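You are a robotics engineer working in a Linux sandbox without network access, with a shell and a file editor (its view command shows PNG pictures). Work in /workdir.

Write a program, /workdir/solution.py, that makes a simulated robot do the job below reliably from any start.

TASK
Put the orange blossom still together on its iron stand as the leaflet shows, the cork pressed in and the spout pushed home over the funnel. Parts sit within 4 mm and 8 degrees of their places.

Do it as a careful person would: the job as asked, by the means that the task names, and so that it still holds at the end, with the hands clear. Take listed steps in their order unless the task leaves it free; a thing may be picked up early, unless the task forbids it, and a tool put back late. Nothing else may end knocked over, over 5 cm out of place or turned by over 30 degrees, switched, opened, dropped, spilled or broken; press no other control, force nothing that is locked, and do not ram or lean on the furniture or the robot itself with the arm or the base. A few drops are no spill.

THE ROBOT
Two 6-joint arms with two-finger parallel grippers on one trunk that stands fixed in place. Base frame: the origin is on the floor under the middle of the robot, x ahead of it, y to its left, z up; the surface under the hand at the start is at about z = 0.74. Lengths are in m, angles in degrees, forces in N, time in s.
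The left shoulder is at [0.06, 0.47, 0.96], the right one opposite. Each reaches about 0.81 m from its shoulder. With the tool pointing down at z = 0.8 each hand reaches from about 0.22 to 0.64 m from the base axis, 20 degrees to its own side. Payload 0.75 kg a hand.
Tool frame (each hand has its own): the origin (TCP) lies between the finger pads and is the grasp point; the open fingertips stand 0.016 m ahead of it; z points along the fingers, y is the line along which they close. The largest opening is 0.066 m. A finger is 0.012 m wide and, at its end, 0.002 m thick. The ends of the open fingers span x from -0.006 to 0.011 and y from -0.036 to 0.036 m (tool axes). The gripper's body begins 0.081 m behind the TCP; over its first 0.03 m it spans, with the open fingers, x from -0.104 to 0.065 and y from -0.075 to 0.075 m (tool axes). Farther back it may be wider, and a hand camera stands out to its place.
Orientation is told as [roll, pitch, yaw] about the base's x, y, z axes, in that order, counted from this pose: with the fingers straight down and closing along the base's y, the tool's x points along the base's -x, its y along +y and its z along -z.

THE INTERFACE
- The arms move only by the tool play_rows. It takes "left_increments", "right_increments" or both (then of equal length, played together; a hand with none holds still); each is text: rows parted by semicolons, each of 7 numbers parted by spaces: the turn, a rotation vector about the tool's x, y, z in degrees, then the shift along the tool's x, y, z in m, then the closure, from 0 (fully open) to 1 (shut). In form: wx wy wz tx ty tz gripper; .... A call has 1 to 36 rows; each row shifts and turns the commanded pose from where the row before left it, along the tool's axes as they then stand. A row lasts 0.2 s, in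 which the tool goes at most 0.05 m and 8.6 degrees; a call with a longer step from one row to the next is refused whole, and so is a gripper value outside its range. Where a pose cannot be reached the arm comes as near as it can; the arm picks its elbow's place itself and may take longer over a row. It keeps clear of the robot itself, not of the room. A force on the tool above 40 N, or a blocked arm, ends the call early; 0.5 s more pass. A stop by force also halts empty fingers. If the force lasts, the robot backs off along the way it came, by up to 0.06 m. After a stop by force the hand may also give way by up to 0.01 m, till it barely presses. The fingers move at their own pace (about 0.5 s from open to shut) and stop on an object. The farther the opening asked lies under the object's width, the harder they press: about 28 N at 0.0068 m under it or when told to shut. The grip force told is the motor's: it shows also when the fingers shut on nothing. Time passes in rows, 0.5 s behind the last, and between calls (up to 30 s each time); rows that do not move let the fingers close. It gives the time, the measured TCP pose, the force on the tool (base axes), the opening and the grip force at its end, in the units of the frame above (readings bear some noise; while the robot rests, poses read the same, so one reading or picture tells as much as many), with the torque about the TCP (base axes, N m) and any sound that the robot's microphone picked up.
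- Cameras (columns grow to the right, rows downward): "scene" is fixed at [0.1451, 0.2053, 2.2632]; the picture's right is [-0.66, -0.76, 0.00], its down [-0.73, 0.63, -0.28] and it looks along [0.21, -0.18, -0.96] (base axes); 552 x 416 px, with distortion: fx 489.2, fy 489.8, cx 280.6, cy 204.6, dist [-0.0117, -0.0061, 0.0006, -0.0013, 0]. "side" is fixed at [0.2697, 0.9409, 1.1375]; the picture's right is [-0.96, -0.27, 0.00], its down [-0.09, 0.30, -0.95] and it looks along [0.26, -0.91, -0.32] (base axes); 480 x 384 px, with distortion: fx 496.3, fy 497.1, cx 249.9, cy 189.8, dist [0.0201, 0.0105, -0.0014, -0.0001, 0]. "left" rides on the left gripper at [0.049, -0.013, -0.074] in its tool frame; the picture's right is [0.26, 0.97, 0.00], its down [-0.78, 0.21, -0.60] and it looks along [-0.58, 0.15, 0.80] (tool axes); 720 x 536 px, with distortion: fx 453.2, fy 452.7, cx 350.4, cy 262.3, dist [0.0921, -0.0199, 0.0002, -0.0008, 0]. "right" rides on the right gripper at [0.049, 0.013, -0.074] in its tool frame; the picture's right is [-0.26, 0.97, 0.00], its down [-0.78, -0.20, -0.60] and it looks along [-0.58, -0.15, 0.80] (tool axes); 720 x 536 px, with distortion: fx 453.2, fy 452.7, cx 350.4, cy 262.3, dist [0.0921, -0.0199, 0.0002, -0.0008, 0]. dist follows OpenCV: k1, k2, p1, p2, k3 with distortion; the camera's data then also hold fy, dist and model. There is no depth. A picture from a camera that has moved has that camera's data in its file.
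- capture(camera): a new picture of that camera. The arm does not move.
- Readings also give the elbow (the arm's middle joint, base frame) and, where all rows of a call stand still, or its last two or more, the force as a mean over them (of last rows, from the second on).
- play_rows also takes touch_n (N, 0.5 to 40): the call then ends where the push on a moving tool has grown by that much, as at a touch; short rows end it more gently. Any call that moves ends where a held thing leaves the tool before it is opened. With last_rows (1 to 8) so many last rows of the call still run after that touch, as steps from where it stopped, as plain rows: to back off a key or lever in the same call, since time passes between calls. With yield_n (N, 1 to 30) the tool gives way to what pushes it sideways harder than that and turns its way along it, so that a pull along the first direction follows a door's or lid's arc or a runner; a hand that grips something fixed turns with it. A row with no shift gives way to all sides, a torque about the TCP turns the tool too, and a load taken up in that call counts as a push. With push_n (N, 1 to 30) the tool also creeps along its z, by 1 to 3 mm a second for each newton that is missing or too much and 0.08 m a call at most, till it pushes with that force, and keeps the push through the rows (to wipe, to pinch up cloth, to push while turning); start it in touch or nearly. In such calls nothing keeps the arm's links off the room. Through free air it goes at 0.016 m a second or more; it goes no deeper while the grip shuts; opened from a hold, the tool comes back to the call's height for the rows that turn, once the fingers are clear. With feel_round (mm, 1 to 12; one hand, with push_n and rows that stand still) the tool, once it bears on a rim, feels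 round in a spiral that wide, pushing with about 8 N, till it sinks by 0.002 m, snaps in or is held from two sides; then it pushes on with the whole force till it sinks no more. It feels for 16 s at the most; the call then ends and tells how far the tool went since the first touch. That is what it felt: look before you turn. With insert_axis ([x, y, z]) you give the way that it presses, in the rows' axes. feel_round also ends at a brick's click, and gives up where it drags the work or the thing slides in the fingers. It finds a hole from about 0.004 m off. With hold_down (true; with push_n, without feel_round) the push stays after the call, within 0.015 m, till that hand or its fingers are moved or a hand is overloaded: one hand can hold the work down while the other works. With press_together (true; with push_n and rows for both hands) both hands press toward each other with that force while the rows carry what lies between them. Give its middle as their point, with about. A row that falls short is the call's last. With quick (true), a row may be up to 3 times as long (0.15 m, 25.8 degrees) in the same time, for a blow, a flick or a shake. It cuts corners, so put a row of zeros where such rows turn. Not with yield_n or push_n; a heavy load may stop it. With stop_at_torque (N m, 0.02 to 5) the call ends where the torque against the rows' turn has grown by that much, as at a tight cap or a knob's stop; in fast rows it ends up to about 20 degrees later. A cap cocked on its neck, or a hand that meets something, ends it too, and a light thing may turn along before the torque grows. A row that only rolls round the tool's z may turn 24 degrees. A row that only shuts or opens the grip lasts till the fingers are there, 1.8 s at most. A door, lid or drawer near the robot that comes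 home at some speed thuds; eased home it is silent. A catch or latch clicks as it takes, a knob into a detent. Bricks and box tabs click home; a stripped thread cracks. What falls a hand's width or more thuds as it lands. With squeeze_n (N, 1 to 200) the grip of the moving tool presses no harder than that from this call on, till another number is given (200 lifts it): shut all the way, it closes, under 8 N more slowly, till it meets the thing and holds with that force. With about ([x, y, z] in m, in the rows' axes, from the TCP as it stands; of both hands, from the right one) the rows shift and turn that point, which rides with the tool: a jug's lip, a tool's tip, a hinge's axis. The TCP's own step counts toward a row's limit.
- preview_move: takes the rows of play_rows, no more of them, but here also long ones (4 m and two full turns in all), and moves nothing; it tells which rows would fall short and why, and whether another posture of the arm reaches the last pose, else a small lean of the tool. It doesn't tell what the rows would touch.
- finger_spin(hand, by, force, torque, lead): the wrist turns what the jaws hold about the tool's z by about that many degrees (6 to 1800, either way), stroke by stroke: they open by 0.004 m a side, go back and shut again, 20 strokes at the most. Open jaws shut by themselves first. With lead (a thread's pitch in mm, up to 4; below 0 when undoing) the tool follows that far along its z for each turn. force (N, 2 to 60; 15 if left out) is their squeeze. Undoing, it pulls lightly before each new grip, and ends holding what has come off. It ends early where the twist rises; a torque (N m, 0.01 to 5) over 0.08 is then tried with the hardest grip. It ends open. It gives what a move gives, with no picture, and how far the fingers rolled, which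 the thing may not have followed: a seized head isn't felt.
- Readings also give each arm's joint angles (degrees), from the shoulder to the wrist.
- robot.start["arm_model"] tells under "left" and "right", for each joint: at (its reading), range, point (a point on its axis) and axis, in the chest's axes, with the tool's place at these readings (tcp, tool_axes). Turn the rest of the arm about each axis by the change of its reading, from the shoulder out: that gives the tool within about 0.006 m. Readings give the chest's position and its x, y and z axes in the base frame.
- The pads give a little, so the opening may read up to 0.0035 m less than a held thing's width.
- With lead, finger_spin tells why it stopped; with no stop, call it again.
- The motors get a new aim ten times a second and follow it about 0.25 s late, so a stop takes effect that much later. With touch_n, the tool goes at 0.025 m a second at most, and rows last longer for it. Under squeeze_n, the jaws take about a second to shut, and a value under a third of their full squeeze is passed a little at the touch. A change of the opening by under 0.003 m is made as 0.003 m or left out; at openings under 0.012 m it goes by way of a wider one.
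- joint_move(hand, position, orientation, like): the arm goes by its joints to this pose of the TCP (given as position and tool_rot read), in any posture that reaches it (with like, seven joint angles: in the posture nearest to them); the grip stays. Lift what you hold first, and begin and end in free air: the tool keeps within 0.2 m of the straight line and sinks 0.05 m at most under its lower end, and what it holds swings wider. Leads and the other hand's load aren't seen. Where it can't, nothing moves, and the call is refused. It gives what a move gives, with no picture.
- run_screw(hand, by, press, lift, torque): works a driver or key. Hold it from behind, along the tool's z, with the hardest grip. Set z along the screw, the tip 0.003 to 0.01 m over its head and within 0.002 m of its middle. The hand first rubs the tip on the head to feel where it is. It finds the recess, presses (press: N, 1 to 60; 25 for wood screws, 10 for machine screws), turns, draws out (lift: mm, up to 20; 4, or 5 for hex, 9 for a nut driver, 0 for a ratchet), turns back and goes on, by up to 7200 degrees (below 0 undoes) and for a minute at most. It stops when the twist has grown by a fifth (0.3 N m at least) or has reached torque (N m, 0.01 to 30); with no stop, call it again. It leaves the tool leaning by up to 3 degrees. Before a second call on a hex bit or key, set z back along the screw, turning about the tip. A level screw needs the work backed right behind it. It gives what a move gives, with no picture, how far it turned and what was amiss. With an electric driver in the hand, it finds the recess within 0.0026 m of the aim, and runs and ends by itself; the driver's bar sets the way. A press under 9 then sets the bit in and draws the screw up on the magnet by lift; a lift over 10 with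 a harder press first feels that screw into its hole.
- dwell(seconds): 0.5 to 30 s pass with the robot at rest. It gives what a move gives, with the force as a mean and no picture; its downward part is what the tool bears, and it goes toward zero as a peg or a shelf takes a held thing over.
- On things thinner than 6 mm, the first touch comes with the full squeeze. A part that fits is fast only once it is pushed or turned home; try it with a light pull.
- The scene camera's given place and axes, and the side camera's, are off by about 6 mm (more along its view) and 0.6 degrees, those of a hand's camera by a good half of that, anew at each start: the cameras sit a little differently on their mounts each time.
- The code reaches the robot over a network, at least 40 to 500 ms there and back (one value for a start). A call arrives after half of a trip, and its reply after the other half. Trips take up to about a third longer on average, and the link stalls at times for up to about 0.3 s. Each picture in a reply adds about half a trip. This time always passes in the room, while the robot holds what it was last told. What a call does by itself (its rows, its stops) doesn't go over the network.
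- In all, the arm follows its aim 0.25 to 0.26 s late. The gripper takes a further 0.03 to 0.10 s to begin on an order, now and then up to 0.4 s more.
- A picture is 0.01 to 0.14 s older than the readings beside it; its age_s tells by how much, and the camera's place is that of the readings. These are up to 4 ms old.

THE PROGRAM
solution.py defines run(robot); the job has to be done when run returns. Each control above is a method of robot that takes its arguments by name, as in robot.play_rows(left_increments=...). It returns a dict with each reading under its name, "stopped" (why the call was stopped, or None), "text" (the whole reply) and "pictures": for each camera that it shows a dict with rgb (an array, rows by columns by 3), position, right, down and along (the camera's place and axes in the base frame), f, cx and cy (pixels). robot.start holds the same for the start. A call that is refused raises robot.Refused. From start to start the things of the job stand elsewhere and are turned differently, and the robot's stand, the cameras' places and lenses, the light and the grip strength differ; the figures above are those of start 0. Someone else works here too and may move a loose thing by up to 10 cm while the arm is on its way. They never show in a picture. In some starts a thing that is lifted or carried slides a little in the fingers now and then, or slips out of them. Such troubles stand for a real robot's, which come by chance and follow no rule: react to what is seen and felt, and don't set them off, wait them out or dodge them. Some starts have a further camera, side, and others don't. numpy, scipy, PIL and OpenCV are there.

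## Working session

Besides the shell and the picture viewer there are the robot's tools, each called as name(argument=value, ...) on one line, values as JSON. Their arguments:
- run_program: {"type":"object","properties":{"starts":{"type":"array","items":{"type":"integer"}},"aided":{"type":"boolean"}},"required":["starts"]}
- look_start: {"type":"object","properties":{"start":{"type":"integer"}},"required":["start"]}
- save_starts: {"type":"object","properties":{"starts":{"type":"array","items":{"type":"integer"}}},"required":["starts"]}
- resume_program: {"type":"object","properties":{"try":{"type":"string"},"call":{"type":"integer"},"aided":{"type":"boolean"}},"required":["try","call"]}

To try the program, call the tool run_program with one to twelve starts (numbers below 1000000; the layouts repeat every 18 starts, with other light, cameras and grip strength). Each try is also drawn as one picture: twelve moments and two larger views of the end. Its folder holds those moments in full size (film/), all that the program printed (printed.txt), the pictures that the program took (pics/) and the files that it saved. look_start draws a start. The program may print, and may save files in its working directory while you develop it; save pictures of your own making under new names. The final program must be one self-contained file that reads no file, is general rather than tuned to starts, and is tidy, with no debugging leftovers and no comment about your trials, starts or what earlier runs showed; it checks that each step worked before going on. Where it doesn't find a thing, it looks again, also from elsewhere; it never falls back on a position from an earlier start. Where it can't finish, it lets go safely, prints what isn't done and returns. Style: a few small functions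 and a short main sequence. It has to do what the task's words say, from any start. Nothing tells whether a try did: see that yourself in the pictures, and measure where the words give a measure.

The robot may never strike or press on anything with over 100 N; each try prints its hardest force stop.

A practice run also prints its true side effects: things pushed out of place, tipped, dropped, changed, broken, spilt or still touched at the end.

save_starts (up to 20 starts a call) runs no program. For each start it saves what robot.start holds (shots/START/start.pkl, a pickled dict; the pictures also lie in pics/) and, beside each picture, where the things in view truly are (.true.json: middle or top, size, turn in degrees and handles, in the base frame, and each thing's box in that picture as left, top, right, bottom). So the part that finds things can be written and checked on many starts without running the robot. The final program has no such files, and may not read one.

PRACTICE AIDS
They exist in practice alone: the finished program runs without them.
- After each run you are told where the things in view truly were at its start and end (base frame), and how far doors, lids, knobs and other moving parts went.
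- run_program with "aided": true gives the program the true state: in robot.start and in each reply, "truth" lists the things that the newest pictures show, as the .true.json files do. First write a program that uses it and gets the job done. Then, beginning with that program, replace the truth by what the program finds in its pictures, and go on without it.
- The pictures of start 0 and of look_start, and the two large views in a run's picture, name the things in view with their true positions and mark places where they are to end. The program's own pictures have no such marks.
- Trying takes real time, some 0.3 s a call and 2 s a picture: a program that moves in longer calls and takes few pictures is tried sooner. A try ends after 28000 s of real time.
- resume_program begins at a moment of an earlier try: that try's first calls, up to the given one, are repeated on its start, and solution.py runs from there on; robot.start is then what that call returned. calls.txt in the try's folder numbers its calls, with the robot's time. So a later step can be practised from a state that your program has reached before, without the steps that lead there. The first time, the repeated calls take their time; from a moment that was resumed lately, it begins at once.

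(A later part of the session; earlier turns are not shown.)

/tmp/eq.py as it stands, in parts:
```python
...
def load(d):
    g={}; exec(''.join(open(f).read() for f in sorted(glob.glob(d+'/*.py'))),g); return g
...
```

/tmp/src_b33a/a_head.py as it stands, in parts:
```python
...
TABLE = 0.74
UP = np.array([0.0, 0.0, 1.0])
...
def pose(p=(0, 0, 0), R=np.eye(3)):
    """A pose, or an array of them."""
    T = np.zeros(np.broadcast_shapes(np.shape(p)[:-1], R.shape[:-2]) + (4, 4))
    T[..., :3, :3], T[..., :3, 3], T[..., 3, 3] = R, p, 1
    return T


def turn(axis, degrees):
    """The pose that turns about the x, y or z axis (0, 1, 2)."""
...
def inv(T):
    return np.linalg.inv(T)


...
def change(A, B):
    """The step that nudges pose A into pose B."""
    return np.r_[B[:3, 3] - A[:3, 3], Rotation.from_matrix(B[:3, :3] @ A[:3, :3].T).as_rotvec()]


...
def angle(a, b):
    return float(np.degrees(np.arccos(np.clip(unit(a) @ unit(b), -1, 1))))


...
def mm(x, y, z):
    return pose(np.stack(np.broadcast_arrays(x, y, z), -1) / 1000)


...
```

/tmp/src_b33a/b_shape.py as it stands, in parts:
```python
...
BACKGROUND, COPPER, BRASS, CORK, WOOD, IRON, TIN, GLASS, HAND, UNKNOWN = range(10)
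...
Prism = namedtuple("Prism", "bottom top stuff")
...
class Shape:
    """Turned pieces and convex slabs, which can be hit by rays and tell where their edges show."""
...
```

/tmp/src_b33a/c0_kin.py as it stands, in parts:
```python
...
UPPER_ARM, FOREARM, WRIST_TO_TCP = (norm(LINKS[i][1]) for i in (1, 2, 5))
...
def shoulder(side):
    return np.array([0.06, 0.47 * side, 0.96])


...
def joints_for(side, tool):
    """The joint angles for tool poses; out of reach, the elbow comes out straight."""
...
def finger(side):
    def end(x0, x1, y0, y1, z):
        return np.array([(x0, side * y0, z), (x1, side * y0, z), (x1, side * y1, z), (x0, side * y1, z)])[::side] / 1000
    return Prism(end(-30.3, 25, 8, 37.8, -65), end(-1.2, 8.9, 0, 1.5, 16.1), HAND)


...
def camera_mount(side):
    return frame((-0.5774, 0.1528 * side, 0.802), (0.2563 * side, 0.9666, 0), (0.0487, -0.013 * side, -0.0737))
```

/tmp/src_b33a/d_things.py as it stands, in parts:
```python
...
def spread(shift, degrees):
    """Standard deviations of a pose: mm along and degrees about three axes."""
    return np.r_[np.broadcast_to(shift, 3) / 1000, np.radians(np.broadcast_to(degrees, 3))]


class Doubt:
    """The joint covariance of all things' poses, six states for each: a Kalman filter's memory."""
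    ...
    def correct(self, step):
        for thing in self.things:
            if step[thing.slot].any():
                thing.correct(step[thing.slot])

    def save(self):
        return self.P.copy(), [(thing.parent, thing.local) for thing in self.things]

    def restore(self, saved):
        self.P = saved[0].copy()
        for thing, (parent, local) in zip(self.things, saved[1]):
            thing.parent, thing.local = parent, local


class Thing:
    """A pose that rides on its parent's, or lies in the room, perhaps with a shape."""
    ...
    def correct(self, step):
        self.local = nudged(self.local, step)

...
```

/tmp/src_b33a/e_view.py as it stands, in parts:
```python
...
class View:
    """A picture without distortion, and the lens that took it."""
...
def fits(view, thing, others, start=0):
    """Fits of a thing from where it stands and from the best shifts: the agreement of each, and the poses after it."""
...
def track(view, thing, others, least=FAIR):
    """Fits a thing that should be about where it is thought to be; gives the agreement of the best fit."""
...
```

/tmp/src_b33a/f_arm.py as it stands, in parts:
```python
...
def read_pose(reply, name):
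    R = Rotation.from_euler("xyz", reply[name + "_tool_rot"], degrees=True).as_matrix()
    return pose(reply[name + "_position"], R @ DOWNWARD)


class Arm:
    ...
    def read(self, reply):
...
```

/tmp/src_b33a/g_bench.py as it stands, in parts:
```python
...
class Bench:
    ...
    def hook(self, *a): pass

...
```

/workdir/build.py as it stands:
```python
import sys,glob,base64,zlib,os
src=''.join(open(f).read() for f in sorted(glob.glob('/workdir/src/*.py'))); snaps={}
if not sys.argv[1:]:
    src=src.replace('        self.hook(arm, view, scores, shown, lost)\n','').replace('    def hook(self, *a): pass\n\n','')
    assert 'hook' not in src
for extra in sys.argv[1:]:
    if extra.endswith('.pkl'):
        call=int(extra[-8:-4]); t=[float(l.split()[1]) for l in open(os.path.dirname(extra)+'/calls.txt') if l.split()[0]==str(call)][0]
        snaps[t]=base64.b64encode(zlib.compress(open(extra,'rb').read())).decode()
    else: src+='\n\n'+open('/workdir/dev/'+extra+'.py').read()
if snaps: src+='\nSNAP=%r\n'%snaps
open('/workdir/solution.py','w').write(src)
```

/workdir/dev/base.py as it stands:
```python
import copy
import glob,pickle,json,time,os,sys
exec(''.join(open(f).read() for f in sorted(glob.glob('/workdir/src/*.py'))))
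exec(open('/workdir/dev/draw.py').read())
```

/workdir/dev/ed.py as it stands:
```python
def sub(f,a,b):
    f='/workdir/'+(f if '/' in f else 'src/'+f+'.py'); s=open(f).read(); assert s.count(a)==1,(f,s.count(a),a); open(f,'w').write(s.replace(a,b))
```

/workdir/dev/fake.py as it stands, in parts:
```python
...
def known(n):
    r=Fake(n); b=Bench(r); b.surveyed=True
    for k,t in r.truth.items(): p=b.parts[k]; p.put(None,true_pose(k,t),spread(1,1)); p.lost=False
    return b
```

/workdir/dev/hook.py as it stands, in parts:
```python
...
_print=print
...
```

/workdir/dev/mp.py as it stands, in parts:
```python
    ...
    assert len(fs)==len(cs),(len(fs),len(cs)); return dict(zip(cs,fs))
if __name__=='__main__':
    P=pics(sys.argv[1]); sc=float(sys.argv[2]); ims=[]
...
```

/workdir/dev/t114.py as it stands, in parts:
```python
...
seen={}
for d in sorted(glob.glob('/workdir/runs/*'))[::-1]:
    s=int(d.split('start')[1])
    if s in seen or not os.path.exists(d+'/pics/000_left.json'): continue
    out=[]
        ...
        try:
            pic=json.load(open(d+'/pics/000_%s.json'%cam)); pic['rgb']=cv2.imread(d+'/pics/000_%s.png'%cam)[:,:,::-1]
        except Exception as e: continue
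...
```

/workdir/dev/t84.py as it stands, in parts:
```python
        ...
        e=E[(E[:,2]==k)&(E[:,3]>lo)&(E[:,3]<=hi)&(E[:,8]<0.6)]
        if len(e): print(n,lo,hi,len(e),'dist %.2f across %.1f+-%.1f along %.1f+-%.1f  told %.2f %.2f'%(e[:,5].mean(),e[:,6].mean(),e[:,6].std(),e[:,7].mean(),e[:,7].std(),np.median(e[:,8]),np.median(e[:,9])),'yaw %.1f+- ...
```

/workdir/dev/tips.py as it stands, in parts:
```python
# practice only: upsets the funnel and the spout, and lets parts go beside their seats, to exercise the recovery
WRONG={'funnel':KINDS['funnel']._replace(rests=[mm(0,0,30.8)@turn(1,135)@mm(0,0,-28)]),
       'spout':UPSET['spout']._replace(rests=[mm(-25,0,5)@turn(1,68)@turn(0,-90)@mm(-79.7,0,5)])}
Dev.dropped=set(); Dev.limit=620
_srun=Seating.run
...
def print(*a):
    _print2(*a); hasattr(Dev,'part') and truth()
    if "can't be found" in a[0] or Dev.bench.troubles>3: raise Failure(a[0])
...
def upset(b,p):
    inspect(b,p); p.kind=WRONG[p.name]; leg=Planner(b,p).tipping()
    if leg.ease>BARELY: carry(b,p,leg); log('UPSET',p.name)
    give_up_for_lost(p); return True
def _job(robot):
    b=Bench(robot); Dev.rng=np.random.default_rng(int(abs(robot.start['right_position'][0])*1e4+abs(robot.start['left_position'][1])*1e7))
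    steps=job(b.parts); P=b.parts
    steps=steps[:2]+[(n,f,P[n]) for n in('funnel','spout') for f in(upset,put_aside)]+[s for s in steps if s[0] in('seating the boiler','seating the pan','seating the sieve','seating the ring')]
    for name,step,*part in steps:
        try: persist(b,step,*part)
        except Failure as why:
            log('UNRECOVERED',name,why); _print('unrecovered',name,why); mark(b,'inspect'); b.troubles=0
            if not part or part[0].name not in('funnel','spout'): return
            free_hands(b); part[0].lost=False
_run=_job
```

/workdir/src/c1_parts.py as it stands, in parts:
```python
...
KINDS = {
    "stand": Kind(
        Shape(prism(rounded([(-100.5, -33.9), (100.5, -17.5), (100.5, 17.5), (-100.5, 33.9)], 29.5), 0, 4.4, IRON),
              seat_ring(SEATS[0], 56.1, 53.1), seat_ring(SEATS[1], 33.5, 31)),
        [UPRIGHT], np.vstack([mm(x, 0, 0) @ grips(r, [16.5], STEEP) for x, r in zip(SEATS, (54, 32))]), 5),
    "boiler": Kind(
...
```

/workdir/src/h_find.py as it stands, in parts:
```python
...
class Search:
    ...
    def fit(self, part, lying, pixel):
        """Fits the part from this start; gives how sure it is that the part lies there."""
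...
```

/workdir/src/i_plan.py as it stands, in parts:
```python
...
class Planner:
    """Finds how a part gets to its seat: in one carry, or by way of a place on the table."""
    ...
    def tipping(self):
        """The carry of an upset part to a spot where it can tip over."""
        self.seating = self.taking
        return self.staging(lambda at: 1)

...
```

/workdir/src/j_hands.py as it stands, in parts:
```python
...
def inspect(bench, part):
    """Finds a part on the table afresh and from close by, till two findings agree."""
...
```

View /workdir/v/m1.png

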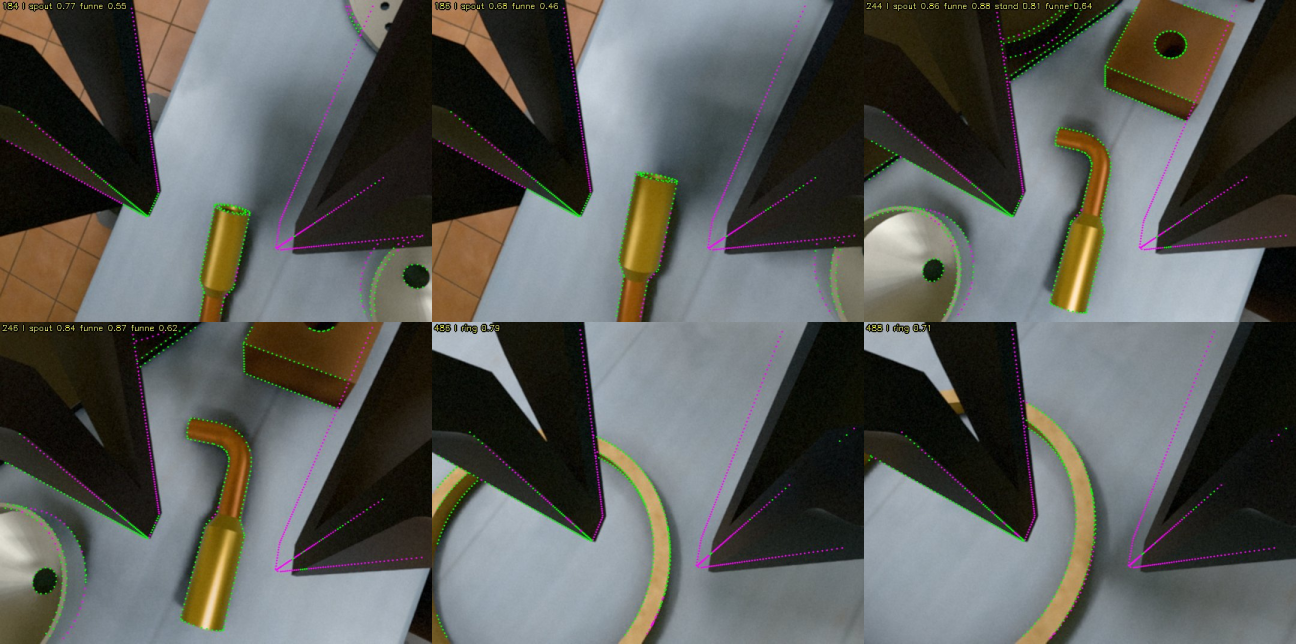

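View /workdir/runs/033_start133/film.png

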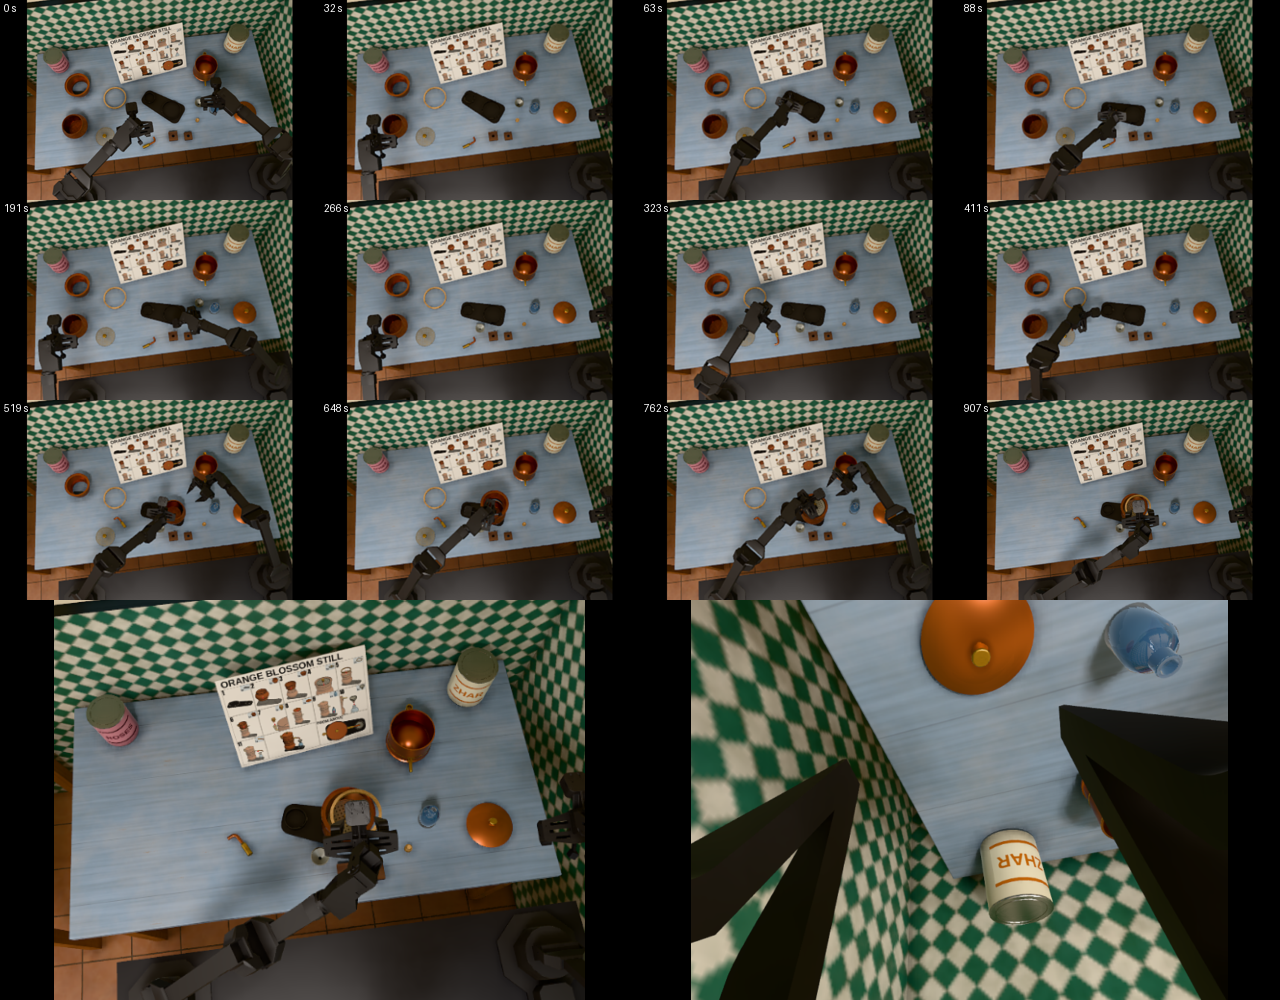

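```bash
cd /workdir; export OMP_NUM_THREADS=1 OPENBLAS_NUM_THREADS=1; cat src/c0_kin.py; cat > dev/t120.py <<'EOF'
exec(open('/workdir/dev/base.py').read())
np.set_printoptions(precision=1,suppress=True,linewidth=200)
tape=pickle.load(open('/workdir/runs/033_start133/tape.pkl','rb'))
for e in tape:
    if 349<=e[1]<=371:
        if e[0]=='reply' and e[2]!='capture':
            r=e[4]; print(e[1],e[2],'J',r['left_joint angles'],'mine',joints_for(1,read_pose(r,'left')),[ (k,v) for k,v in r.items() if 'reach' in k or k in('stopped','note')])
        if e[0]=='play' and e[2]=='left': print('     path',e[5][0],e[5][len(e[5])//2],e[5][-1],'aim',e[3])
EOF
python3 dev/t120.py; ls runs/033_start136/pics | head -12
```

```text
# ---------------------------------------------------------------- the arms' geometry

# Joint by joint: the axis it turns about and the link that follows it.
LINKS = ((2, (0, 0, 0)), (1, (0.06, 0, 0.3)), (1, (0, 0, 0.3)), (2, (0, 0, 0)), (1, (0, 0, 0)), (2, (0, 0, 0.1998)))
UPPER_ARM, FOREARM, WRIST_TO_TCP = (norm(LINKS[i][1]) for i in (1, 2, 5))
BEND = np.degrees(np.arctan2(0.06, 0.3))
# The joint angles that are used: within the ranges, and away from a straight elbow or wrist.
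LOWEST, HIGHEST = np.array([-110, -70, 24, -165, 12, -168]), np.array([110, 67, 150, 165, 122, 168])
STRONGEST = 11.1   # N m with which a shoulder still moves up


def shoulder(side):
    return np.array([0.06, 0.47 * side, 0.96])


def links(side, joints):
    """The poses of the six joints and of the tool. Side is 1 for the left arm and -1 for the right."""
    joints = np.asarray(joints, float)
    T, poses = pose(shoulder(side)), []
    for i, (axis, link) in enumerate(LINKS):
        T = T @ turn(axis, joints[..., i] * (-side if axis == 2 else 1))
        poses.append(T)
        T = T @ pose(link)
    return np.stack([*poses, T], -3)


def joint_slopes(side, joints):
    """How the tool is nudged by a radian of each joint."""
    poses = links(side, joints)
    axes = np.array([T[:3, axis] * (-side if axis == 2 else 1) for T, (axis, _) in zip(poses, LINKS)])
    return np.c_[np.cross(axes, poses[6, :3, 3] - poses[:6, :3, 3]), axes].T


def joints_for(side, tool):
    """The joint angles for tool poses; out of reach, the elbow comes out straight."""
    x, y, z = np.moveaxis(tool[..., :3, 3] - WRIST_TO_TCP * tool[..., :3, 2] - shoulder(side), -1, 0)
    d = np.sqrt(x * x + y * y + z * z)
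    swing = np.degrees(np.arctan2(y, x))
    inner = np.arccos(np.clip((UPPER_ARM ** 2 + d * d - FOREARM ** 2) / (2 * UPPER_ARM * d), -1, 1))
    lift = np.degrees(np.arctan2(np.hypot(x, y), z) - inner) - BEND
    outer = np.arccos(np.clip((d * d - UPPER_ARM ** 2 - FOREARM ** 2) / (2 * UPPER_ARM * FOREARM), -1, 1))
    elbow = np.degrees(outer) + BEND
    M = turn(1, -lift - elbow) @ turn(2, -swing) @ tool
    wrist = np.degrees([np.arctan2(M[..., 1, 2], M[..., 0, 2]), np.arccos(np.clip(M[..., 2, 2], -1, 1)),
                        np.arctan2(M[..., 2, 1], -M[..., 2, 0])])
    return np.stack([-side * swing, lift, elbow, -side * wrist[0], wrist[1], -side * wrist[2]], -1)


def strain(side, joints):
    """About the torque (N m) with which the shoulder holds up the arm's own weight."""
    levers = np.linalg.norm(links(side, joints)[..., :2, 3] - shoulder(side)[:2], axis=-1)
    return levers @ (0, 0, 8.6, 7.7, 0, 0, 4)


def finger(side):
    def end(x0, x1, y0, y1, z):
        return np.array([(x0, side * y0, z), (x1, side * y0, z), (x1, side * y1, z), (x0, side * y1, z)])[::side] / 1000
    return Prism(end(-30.3, 25, 8, 37.8, -65), end(-1.2, 8.9, 0, 1.5, 16.1), HAND)


def hand_balls(side, gap):
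    """Balls that fill the hand, the fingers' first: rows of x, y, z in the tool's frame, radius and room wanted."""
    balls = [(*(tip + share * (root - tip) + (0, way * gap / 2, 0)), 0.004 * share, 0.003 + 0.012 * share)
             for way in (1, -1) for root, tip in zip(*finger(way)[:2])
             for share in (0, .06, .14, .25, .4, .55, .7, .85, 1)]
    body = [(0, y, -96, 23) for y in range(-58, 59, 29)] + [(56, -13 * side, -83, 14), (36, -13 * side, -100, 12)]
    body += [(-82, 0, -97, 28), (-45, 0, -115, 16), (0, 0, -130, 30), (0, 0, -165, 36), (0, 0, -200, 42)]
    return np.vstack([balls, np.c_[body, np.full(len(body), 20)] / 1000])


FINGER_BALLS = 72
FOREARM_BALLS = np.array([(0, 0, z, 0.036, 0.03) for z in np.arange(0, 0.27, 0.045)])


def camera_mount(side):
    return frame((-0.5774, 0.1528 * side, 0.802), (0.2563 * side, 0.9666, 0), (0.0487, -0.013 * side, -0.0737))
349 play_rows J [51.5, 47.5, 0.0, 21.8, -13.0, 106.6, -156.4] mine [  51.5   47.3   22.   -13.   106.6 -156.3] [('stopped', None)]
350 play_rows J [51.6, 60.3, 0.0, 11.5, -12.3, 94.0, -153.7] mine [  51.6   58.9   14.4  -12.2   92.6 -153.3] [('stopped', None)]
     path [  8.7  47.4  66.5   9.6  47.6 150.5] [ 33.   45.6  42.1  -2.8  83.4 -24.3] [  51.4   60.8   11.5  -11.3   93.8 -153.9] aim [  51.6   60.5   11.5  -12.3   93.6 -153.2]
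351 play_rows J [51.6, 60.3, 0.0, 11.5, -12.3, 94.0, -153.7] mine [  51.6   60.4   11.3  -12.2   94.2 -153.6] [('stopped', None)]
     path [  51.6   58.9   14.4  -12.2   92.6 -153.3] [  51.6   58.9   14.4  -12.2   92.6 -153.3] [  51.6   58.9   14.4  -12.2   92.6 -153.3] aim [  51.6   60.5   11.5  -12.3   93.6 -153.2]
352 play_rows J [51.6, 60.4, 0.0, 11.4, -12.3, 94.0, -153.7] mine [  51.6   59.1   13.8  -12.3   92.9 -153.3] [('stopped', None)]
     path [  51.6   60.4   11.3  -12.2   94.2 -153.6] [  51.6   60.4   11.3  -12.2   94.2 -153.6] [  51.6   60.4   11.3  -12.2   94.2 -153.6] aim [  51.6   58.6   13.3  -12.3   93.2 -153.1]
353 play_rows J [51.6, 60.5, 0.0, 10.3, -12.3, 94.5, -153.7] mine [  51.6   60.    11.3  -12.3   94.1 -153.6] [('stopped', None)]
     path [  51.6   59.1   13.8  -12.3   92.9 -153.3] [  51.6   59.1   13.8  -12.3   92.9 -153.3] [  51.6   59.1   13.8  -12.3   92.9 -153.3] aim [  51.6   58.6   11.9  -12.3   93.8 -153.3]
354 play_rows J [51.6, 60.7, 0.0, 6.8, -12.3, 96.0, -153.8] mine [  51.7   55.7   16.8  -12.3   91.1 -152.7] [('stopped', None)]
     path [  51.6   60.    11.3  -12.3   94.1 -153.6] [  51.6   60.    11.3  -12.3   94.1 -153.6] [  51.6   60.    11.3  -12.3   94.1 -153.6] aim [  51.6   57.5   13.3  -12.3   93.1 -153.1]
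355 play_rows J [52.7, 55.7, 0.0, 6.0, -12.8, 102.2, -154.2] mine [  52.7   51.    15.4  -12.6   97.7 -153.1] [('stopped', None)]
     path [  51.7   55.8   15.9  -12.3   91.8 -152.8] [  52.    56.1   11.5  -12.4   96.1 -153.5] [  52.8   52.7   11.5  -12.8   99.5 -153.5] aim [  52.8   49.    14.7  -12.9   98.1 -153.1]
356 play_rows J [34.8, 58.9, 0.0, 1.6, 28.3, 112.7, -40.1] mine [ 34.8  49.   21.5  26.8 103.8 -44.9] [('stopped', None)]
     path [  51.5   49.    19.6   -9.8   95.3 -147.2] [ 40.9  31.4  57.4  16.   73.5 -94.4] [ 33.8  19.6  82.6  33.1  59.  -59.2] aim [ 33.7  17.7  82.9  33.1  58.9 -59.1]
358 play_rows J [34.8, 59.0, 0.0, 1.5, 28.3, 112.8, -40.1] mine [ 34.7  49.1  21.5  26.8 103.9 -45. ] [('stopped', None)]
360 play_rows J [34.7, 59.1, 0.0, 1.4, 28.3, 112.9, -40.1] mine [ 34.7  49.1  21.5  26.8 103.9 -44.9] [('stopped', None)]
361 play_rows J [65.2, 59.7, 0.0, 1.7, -11.7, 119.1, 28.5] mine [ 65.2  49.7  21.7 -10.9 109.2  30.7] [('stopped', 'stopped in row 23 (left hand): the arm was blocked; the commanded pose is now the measured one')]
362 joint_move J [64.4, 58.3, 0.0, 1.9, -6.0, 117.0, 23.8] mine [ 64.5  48.8  20.8  -5.7 107.5  24.9] [('stopped', None)]
363 play_rows J [67.5, 56.0, 0.0, 1.7, -17.2, 109.6, 37.1] mine [ 67.5  46.7  20.4 -16.4 100.6  40. ] [('stopped', None)]
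     path [ 64.8  46.5  25.2  -7.4 103.6  27.4] [ 67.9  25.3  64.1 -22.8  68.5  50.6] [ 68.6  21.6  79.  -28.3  54.4  59.6] aim [ 67.8  17.2  85.  -22.9  48.7  54.3]
365 play_rows J [67.6, 55.9, 0.0, 1.6, -17.2, 109.5, 37.1] mine [ 67.6  46.1  21.2 -16.4 100.   40.1] [('stopped', None)]
367 play_rows J [67.6, 55.7, 0.0, 1.5, -17.2, 109.5, 37.1] mine [ 67.6  45.8  21.4 -16.4  99.9  40.2] [('stopped', None)]
368 play_rows J [69.8, 55.2, 0.0, 1.5, -25.7, 107.3, 43.0] mine [ 69.8  45.   22.  -24.8  97.9  47.5] [('stopped', 'stopped in row 26 (left hand): the arm was blocked; the commanded pose is now the measured one')]
369 joint_move J [69.8, 53.2, 0.0, 1.9, -30.8, 104.2, 45.9] mine [ 69.8  43.6  21.1 -30.   95.8  51. ] [('stopped', None)]
370 play_rows J [69.5, 53.2, 0.0, 1.7, -34.4, 100.2, 47.1] mine [ 69.5  43.8  20.6 -33.8  92.3  52.5] [('stopped', 'stopped in row 17 (left hand): the arm was blocked; the commanded pose is now the measured one')]
371 joint_move J [69.5, 51.6, 0.0, 1.9, -39.0, 97.0, 49.9] mine [ 69.5  42.4  20.4 -38.8  89.8  55.8] [('stopped', None)]
000_left.json
000_left.png
000_right.json
000_right.png
000_scene.json
000_scene.png
000_side.json
000_side.png
001_left.json
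001_left.png
002_right.json
002_right.png
```

View /workdir/runs/033_start136/o0005.jpg

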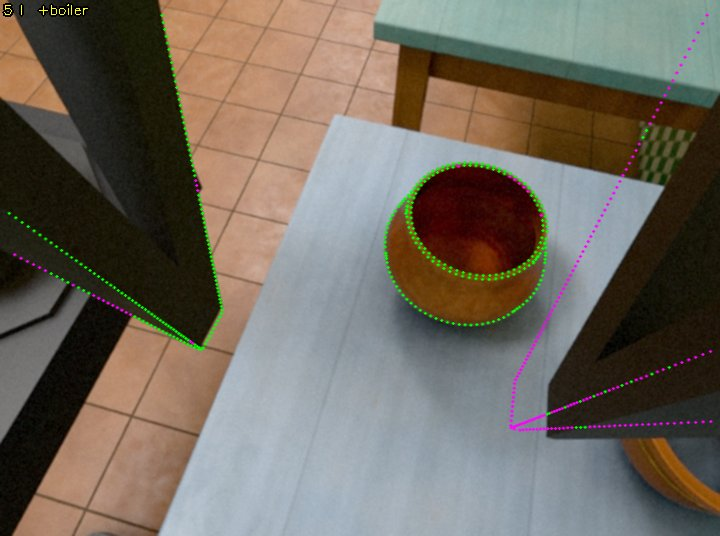

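```bash
cd /workdir; export OMP_NUM_THREADS=1 OPENBLAS_NUM_THREADS=1; cat > dev/t121.py <<'EOF'
exec(open('/workdir/dev/base.py').read())
np.set_printoptions(precision=1,suppress=True,linewidth=200,sign=' ')
seen={}
for d in sorted(glob.glob('/workdir/runs/*'))[::-1]:
    s=int(d.split('start')[1])
    if s not in seen and os.path.exists(d+'/pics/000_left.json') and int(d.split('/')[-1][:3]) not in (30,31): seen[s]=d
cam,side=(('left',1),('right',-1))[int(sys.argv[1])]; out={}
def setup(d):
    pic=json.load(open(d+'/pics/000_%s.json'%cam)); pic['rgb']=cv2.imread(d+'/pics/000_%s.png'%cam)[:,:,::-1]
    D=Doubt(); lens=Thing(D,None,camera_mount(side),spread(3,0.3))
    jaws=[Prism(*(e+(0,w*0.033,0) for e in finger(w)[:2]),HAND) for w in(1,-1)]
    return View(pic,lens),Thing(D,None,shape=Shape(*jaws)),lens,D
def off(lens): c=change(camera_mount(side),lens.local); R=camera_mount(side)[:3,:3]; return np.r_[1000*c[:3]@R,np.degrees(c[3:])@R]
if __name__=='__main__':
  for s in sorted(seen):
    view,th,lens,D=setup(seen[s]); before=D.save(); t=time.time(); a=track(view,th,[]); oa=off(lens); best=(0,None); sc=[]
    for k in (-12,-8,-4,0,4,8,12):
        D.restore(before); st=np.zeros(len(D.P)); st[:3]=lens.local[:3,2]*k/1000; D.correct(st)
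        f=max(fits(view,th,[],st),key=lambda f:f[0]); sc.append(f[0])
        if f[0]>best[0]: best=f
    D.restore(best[1]); ob=off(lens); out[s]=(a,oa,best[0],ob)
    print(s,'%.2f %.2f'%(a,best[0]),ob,(np.array(sc)*100).astype(int),'DIFF %s'%(oa-ob) if abs(oa-ob)[:3].max()>0.8 else '','%.1fs'%(time.time()-t),flush=True)
  O=np.array([v[3] for v in out.values()]); print('mean',O.mean(0),'std',O.std(0),'min',O.min(0),'max',O.max(0))
EOF
(timeout 280 python3 dev/t121.py 0 > /tmp/a0.txt 2>&1 &  timeout 280 python3 dev/t121.py 1 > /tmp/a1.txt 2>&1; wait); for f in /tmp/a0.txt /tmp/a1.txt; do wc -l $f; head -5 $f; grep "DIFF\|mean" $f; awk '{print $3}' $f | sort -n | head -5 | tr '\n' ' '; done
```

```text
91 /tmp/a0.txt
1 0.74 0.74 [ 2.1 -1.7 -0.4 -0.3 -0.1 -0.2] [ 73  73  73  73  73  52  52]  0.4s
3 0.69 0.69 [-3.3 -1.3  3.6  0.2  0.   0.2] [ 52  67  69  69  69  69  50]  0.4s
4 0.61 0.61 [-0.7 -1.   3.   0.1  0.2 -0.3] [ 38  61  61  61  61  61  40]  0.4s
5 0.58 0.58 [-1.4 -3.2  0.4 -0.3 -0.4  0.1] [ 57  57  57  57  57  45  36]  0.4s
6 0.77 0.77 [-0.5  2.6  1.  -0.5 -0.1 -0.2] [ 77  77  77  77  77  77  77]  0.4s
15 0.51 0.77 [ 1.2 -0.1  9.1 -0.1  0.1 -0.4] [ 40  44  45  50  76  76  76] DIFF [ 0.7  0.7 -1.6  0.  -0.1  0.2] 0.4s
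133 0.55 0.70 [-1.6  3.9  6.1 -0.5  0.5 -0.2] [ 32  33  45  54  69  69  69] DIFF [ 1.9  1.2 -1.1  0.1 -1.1  0.8] 0.4s
136 0.47 0.58 [ 1.4  1.4  8.2 -0.1 -0.  -0.3] [ 40  40  44  46  47  58  58] DIFF [ -2.6   2.  -10.9   0.   -0.3   0.1] 0.4s
mean [-0.1 -0.2  0.4 -0.1  0.  -0.1] std [ 2.   2.1  3.8  0.2  0.2  0.2] min [-4.1 -4.3 -8.  -0.6 -0.4 -0.5] max [ 6.1  3.9  9.1  0.3  0.5  0.4]
-0.2 0.56 0.56 0.56 0.57 91 /tmp/a1.txt
1 0.84 0.84 [ 3.5  1.2  6.2 -0.2 -0.1  0.4] [ 58  83  83  83  83  83  83]  0.5s
3 0.78 0.78 [ 2.8 -2.9 -2.   0.4  0.1 -0. ] [ 78  78  78  78  70  70  42]  0.4s
4 0.74 0.74 [-0.4 -2.5 -1.2  0.   0.2  0.1] [ 73  73  73  73  73  73  68]  0.4s
5 0.74 0.74 [-0.4 -2.8  5.2 -0.3 -0.2 -0.1] [ 73  73  73  73  73  73  73]  0.4s
6 0.76 0.76 [ 2.4  2.2  2.8 -0.  -0.4  0.3] [ 76  76  76  76  76  76  76]  0.4s
59 0.47 0.73 [-2.2  1.9  5.  -0.1 -0.2  0.2] [ 42  43  72  46  72  72  72] DIFF [ 1.2  1.2 -7.2  0.   0.4 -0.3] 0.5s
mean [-0.2 -0.1 -0.2 -0.   0.   0.1] std [ 1.9  1.9  3.8  0.2  0.2  0.2] min [-4.7 -5.7 -8.5 -0.5 -0.4 -0.5] max [ 3.8  3.9  9.4  0.4  0.4  0.4]
-0.1 0.57 0.60 0.61 0.61 
```

```bash
cd /workdir; export OMP_NUM_THREADS=1 OPENBLAS_NUM_THREADS=1; python3 - <<'EOF'
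import sys; sys.path.insert(0,'/workdir/dev')
from ed import sub
sub('g_bench','''        """Finds how the camera sits on the hand, from the open fingers in its picture."""
''','''        """Finds how the camera sits on the hand from the open fingers in its picture, trying it at several depths."""
''')
sub('g_bench','''        track(view, Thing(self.doubt, arm.tool, shape=Shape(*jaws)), [])
''','''        hand = Thing(self.doubt, arm.tool, shape=Shape(*jaws))
        before, found = self.doubt.save(), []
        for depth in range(-12, 13, 3):
            self.doubt.restore(before)
            arm.lens.local = arm.lens.local @ mm(0, 0, depth)
            found += fits(view, hand, [])
        self.doubt.restore(max(found, key=lambda fit: fit[0])[1])
''')
sub('c0_kin','''def joints_for(side, tool):
    """The joint angles for tool poses; out of reach, the elbow comes out straight."""
    x, y, z = np.moveaxis(tool[..., :3, 3] - WRIST_TO_TCP * tool[..., :3, 2] - shoulder(side), -1, 0)
    d = np.sqrt(x * x + y * y + z * z)
''','''def joints_for(side, tool, bent=0):
    """The joint angles for tool poses; out of reach, the elbow comes out bent by just so many degrees."""
    x, y, z = np.moveaxis(tool[..., :3, 3] - WRIST_TO_TCP * tool[..., :3, 2] - shoulder(side), -1, 0)
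    d = np.minimum(np.sqrt(x * x + y * y + z * z), abs(UPPER_ARM + FOREARM * np.exp(1j * np.radians(bent))))
''')
sub('f_arm','''        """The joint angles that put the tool at these poses."""
        return joints_for(self.side, inv(self.joints.parent.at) @ tools @ inv(self.tool.local))''','''        """The joint angles that put the tool at these poses, or near them where the elbow would have to lock."""
        return joints_for(self.side, inv(self.joints.parent.at) @ tools @ inv(self.tool.local), bent=9)''')
EOF
cat > dev/t122.py <<'EOF'
exec(open('/workdir/dev/t121.py').read().split("if __name__")[0])
def cal(view,th,lens,D):
    before,found=D.save(),[]
    for depth in range(-12,13,3):
        D.restore(before); lens.local=lens.local@mm(0,0,depth); found+=fits(view,th,[])
    f=max(found,key=lambda f:f[0]); D.restore(f[1]); return f[0],off(lens)
for s in sorted(seen):
    d=seen[s]; fs=[f for f in sorted(glob.glob(d+'/pics/0[0-2]*_%s.json'%cam)) if int(f.split('/')[-1][:3])>2]
    a,oa=cal(*setup(d))
    if not fs: print(s,'%.2f'%a,oa); continue
    view,th,lens,D=setup(d); pic=json.load(open(fs[0])); pic['rgb']=cv2.imread(fs[0][:-4]+'png')[:,:,::-1]
    b,ob=cal(View(pic,lens),th,lens,D)
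    print(s,'%.2f %.2f'%(a,b),oa,oa-ob,'DIFF' if abs(oa-ob)[:3].max()>1 else '',flush=True)
EOF
cat > dev/t123.py <<'EOF'
import pickle,glob,numpy as np
for f in sorted(glob.glob('/workdir/runs/0[23][2-9]*/calls.txt')):
    import os
    t=os.path.dirname(f)+'/tape.pkl'
    if not os.path.exists(t): continue
    m=min(((e[4][h+'_joint angles'][3],e[1],h) for e in pickle.load(open(t,'rb')) if e[0]=='reply' for h in('left','right') if h+'_joint angles' in e[4]),default=None)
    if m and m[0]<22: print(t[14:-9],m)
EOF
(timeout 200 python3 dev/t122.py 0 > /tmp/a0.txt 2>&1 &  timeout 200 python3 dev/t122.py 1 > /tmp/a1.txt 2>&1; wait); for f in /tmp/a0.txt /tmp/a1.txt; do wc -l $f; tail -4 $f; echo; grep "DIFF" $f | head -20; done; python3 dev/t123.py
```

```text
90 /tmp/a0.txt
133 0.70 0.75 [-1.6  3.9  6.1 -0.5  0.6 -0.2] [-0.  -0.1  0.1 -0.   0.  -0. ] 
134 0.74 0.79 [ 1.7 -1.5  0.  -0.3 -0.3 -0.2] [ 0.1 -0.1  0.  -0.1 -0.  -0. ] 
136 0.58 0.76 [ 1.4  1.3  8.3 -0.1  0.  -0.3] [ 0.1 -0.3  0.2 -0.1 -0.   0. ] 
137 0.69 0.76 [-1.8  1.2 -2.3 -0.4  0.2 -0.3] [ 0.1 -0.1  0.  -0.1 -0.  -0. ] 

90 /tmp/a1.txt
133 0.86 0.78 [-0.5 -1.3 -5.3  0.2 -0.1  0.1] [ 0.  0.  0.  0. -0.  0.] 
134 0.85 0.79 [-0.4 -2.2  1.1 -0.   0.1 -0.1] [ 0.  0.  0.  0. -0.  0.] 
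136 0.67 0.78 [-1.5  2.1  3.1  0.1  0.2  0.1] [ 0.1  0.  -0.   0.  -0.  -0. ] 
137 0.80 0.81 [-2.   3.9  0.3 -0.2 -0.1  0. ] [ 0.1  0.1  0.   0.1 -0.1 -0. ] 

023_start36 (1.8, 680, 'right')
023_start37 (16.0, 416, 'left')
023_start38 (20.7, 532, 'right')
023_start44 (21.7, 497, 'right')
025_start52 (17.9, 627, 'right')
025_start59 (16.9, 731, 'right')
028_start62 (18.6, 381, 'left')
028_start64 (15.8, 477, 'right')
028_start65 (14.4, 262, 'left')
028_start78 (19.2, 257, 'left')
032_start118 (12.5, 616, 'right')
032_start123 (12.9, 241, 'left')
032_start125 (12.1, 407, 'left')
032_start128 (13.1, 748, 'left')
033_start133 (1.4, 360, 'left')
033_start136 (11.0, 518, 'left')
033_start137 (14.6, 434, 'left')
```

```bash
cd /workdir; export OMP_NUM_THREADS=1 OPENBLAS_NUM_THREADS=1; python3 - <<'EOF'
import sys; sys.path.insert(0,'/workdir/dev')
from ed import sub
sub('dev/tips.py',"rests=[mm(0,0,30.8)@turn(1,135)@mm(0,0,-28)]","rests=[mm(0,0,58)@turn(1,140)@mm(0,0,-28)]")
sub('dev/tips.py',"steps=steps[:2]+[(n,f,P[n]) for n in('funnel','spout') for f in(upset,put_aside)]+[s for s in steps if s[0] in('seating the boiler','seating the pan','seating the sieve','seating the ring')]","steps=steps[:1]+[('funnel',f,P['funnel']) for f in(upset,put_aside)]; b.berth=None")
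sub('dev/tips.py',"    inspect(b,p); p.kind","    b.berth=b.parts['stand'].at; inspect(b,p); p.kind")
sub('dev/tips.py',"Dev.limit=620","Dev.limit=130")
sub('dev/tips.py',"_run=_job","Planner.aside=lambda s,k=():s.tipping()\n_run=_job")
EOF
cat > dev/t124.py <<'EOF'
exec(open('/workdir/dev/base.py').read()); exec(open('/workdir/dev/fake.py').read())
os.makedirs('/tmp/fk',exist_ok=True); os.chdir('/tmp/fk'); exec(open('/workdir/dev/hook.py').read()); exec(open('/workdir/dev/tips.py').read())
for n in (10,11):
    b=known(n); p=b.parts['funnel']; p.kind=WRONG['funnel']; P=Planner(b,p); l=P.tipping(); _print(n,l.ease,l.arm and (l.local[:3,3]*1000,[round(angle((a@l.grip)[:3,2],-UP)) for a in (p.at,l.local)]))
    p.kind=KINDS['funnel']
    for yaw in range(0,360,60):
        p.local=pose((0.42,0.3,TABLE))@turn(2,yaw)@p.kind.rests[1]; P=Planner(b,p); l=P.tipping(); _print('  lying',yaw,'%.2f'%l.ease,l.arm and [round(angle((a@l.grip)[:3,2],-UP)) for a in (p.at,l.local)])
EOF
python3 dev/t124.py; python3 build.py draw hook tips
```

```text
10 0.09999395923943818 (array([ 351. , -505.6,  819.4]), [50, 97])
  lying 0 1.00 [35, 30]
  lying 60 1.00 [52, 10]
  lying 120 1.00 [42, 20]
  lying 180 1.00 [15, 50]
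  lying 240 1.00 [53, 10]
  lying 300 1.00 [35, 30]
11 0.099986841064959 (array([ 556. ,  466.6,  819.4]), [70, 78])
  lying 0 1.00 [35, 30]
  lying 60 1.00 [27, 40]
  lying 120 1.00 [23, 40]
  lying 180 1.00 [35, 30]
  lying 240 1.00 [53, 10]
  lying 300 1.00 [35, 30]
```

```bash
cd /workdir; python3 build.py; python3 -c "import solution; print('ok')"; wc -l solution.py; grep -n -i -E "hook|truth|dev|debug|pickle|open\(|start [0-9]" solution.py | head -20; awk 'length>120' solution.py | wc -l; python3 -m pyflakes solution.py 2>&1 | head
```

```text
ok
2416 solution.py
485:    """Standard deviations of a pose: mm along and degrees about three axes."""
0
python3.13: No module named pyflakes
```

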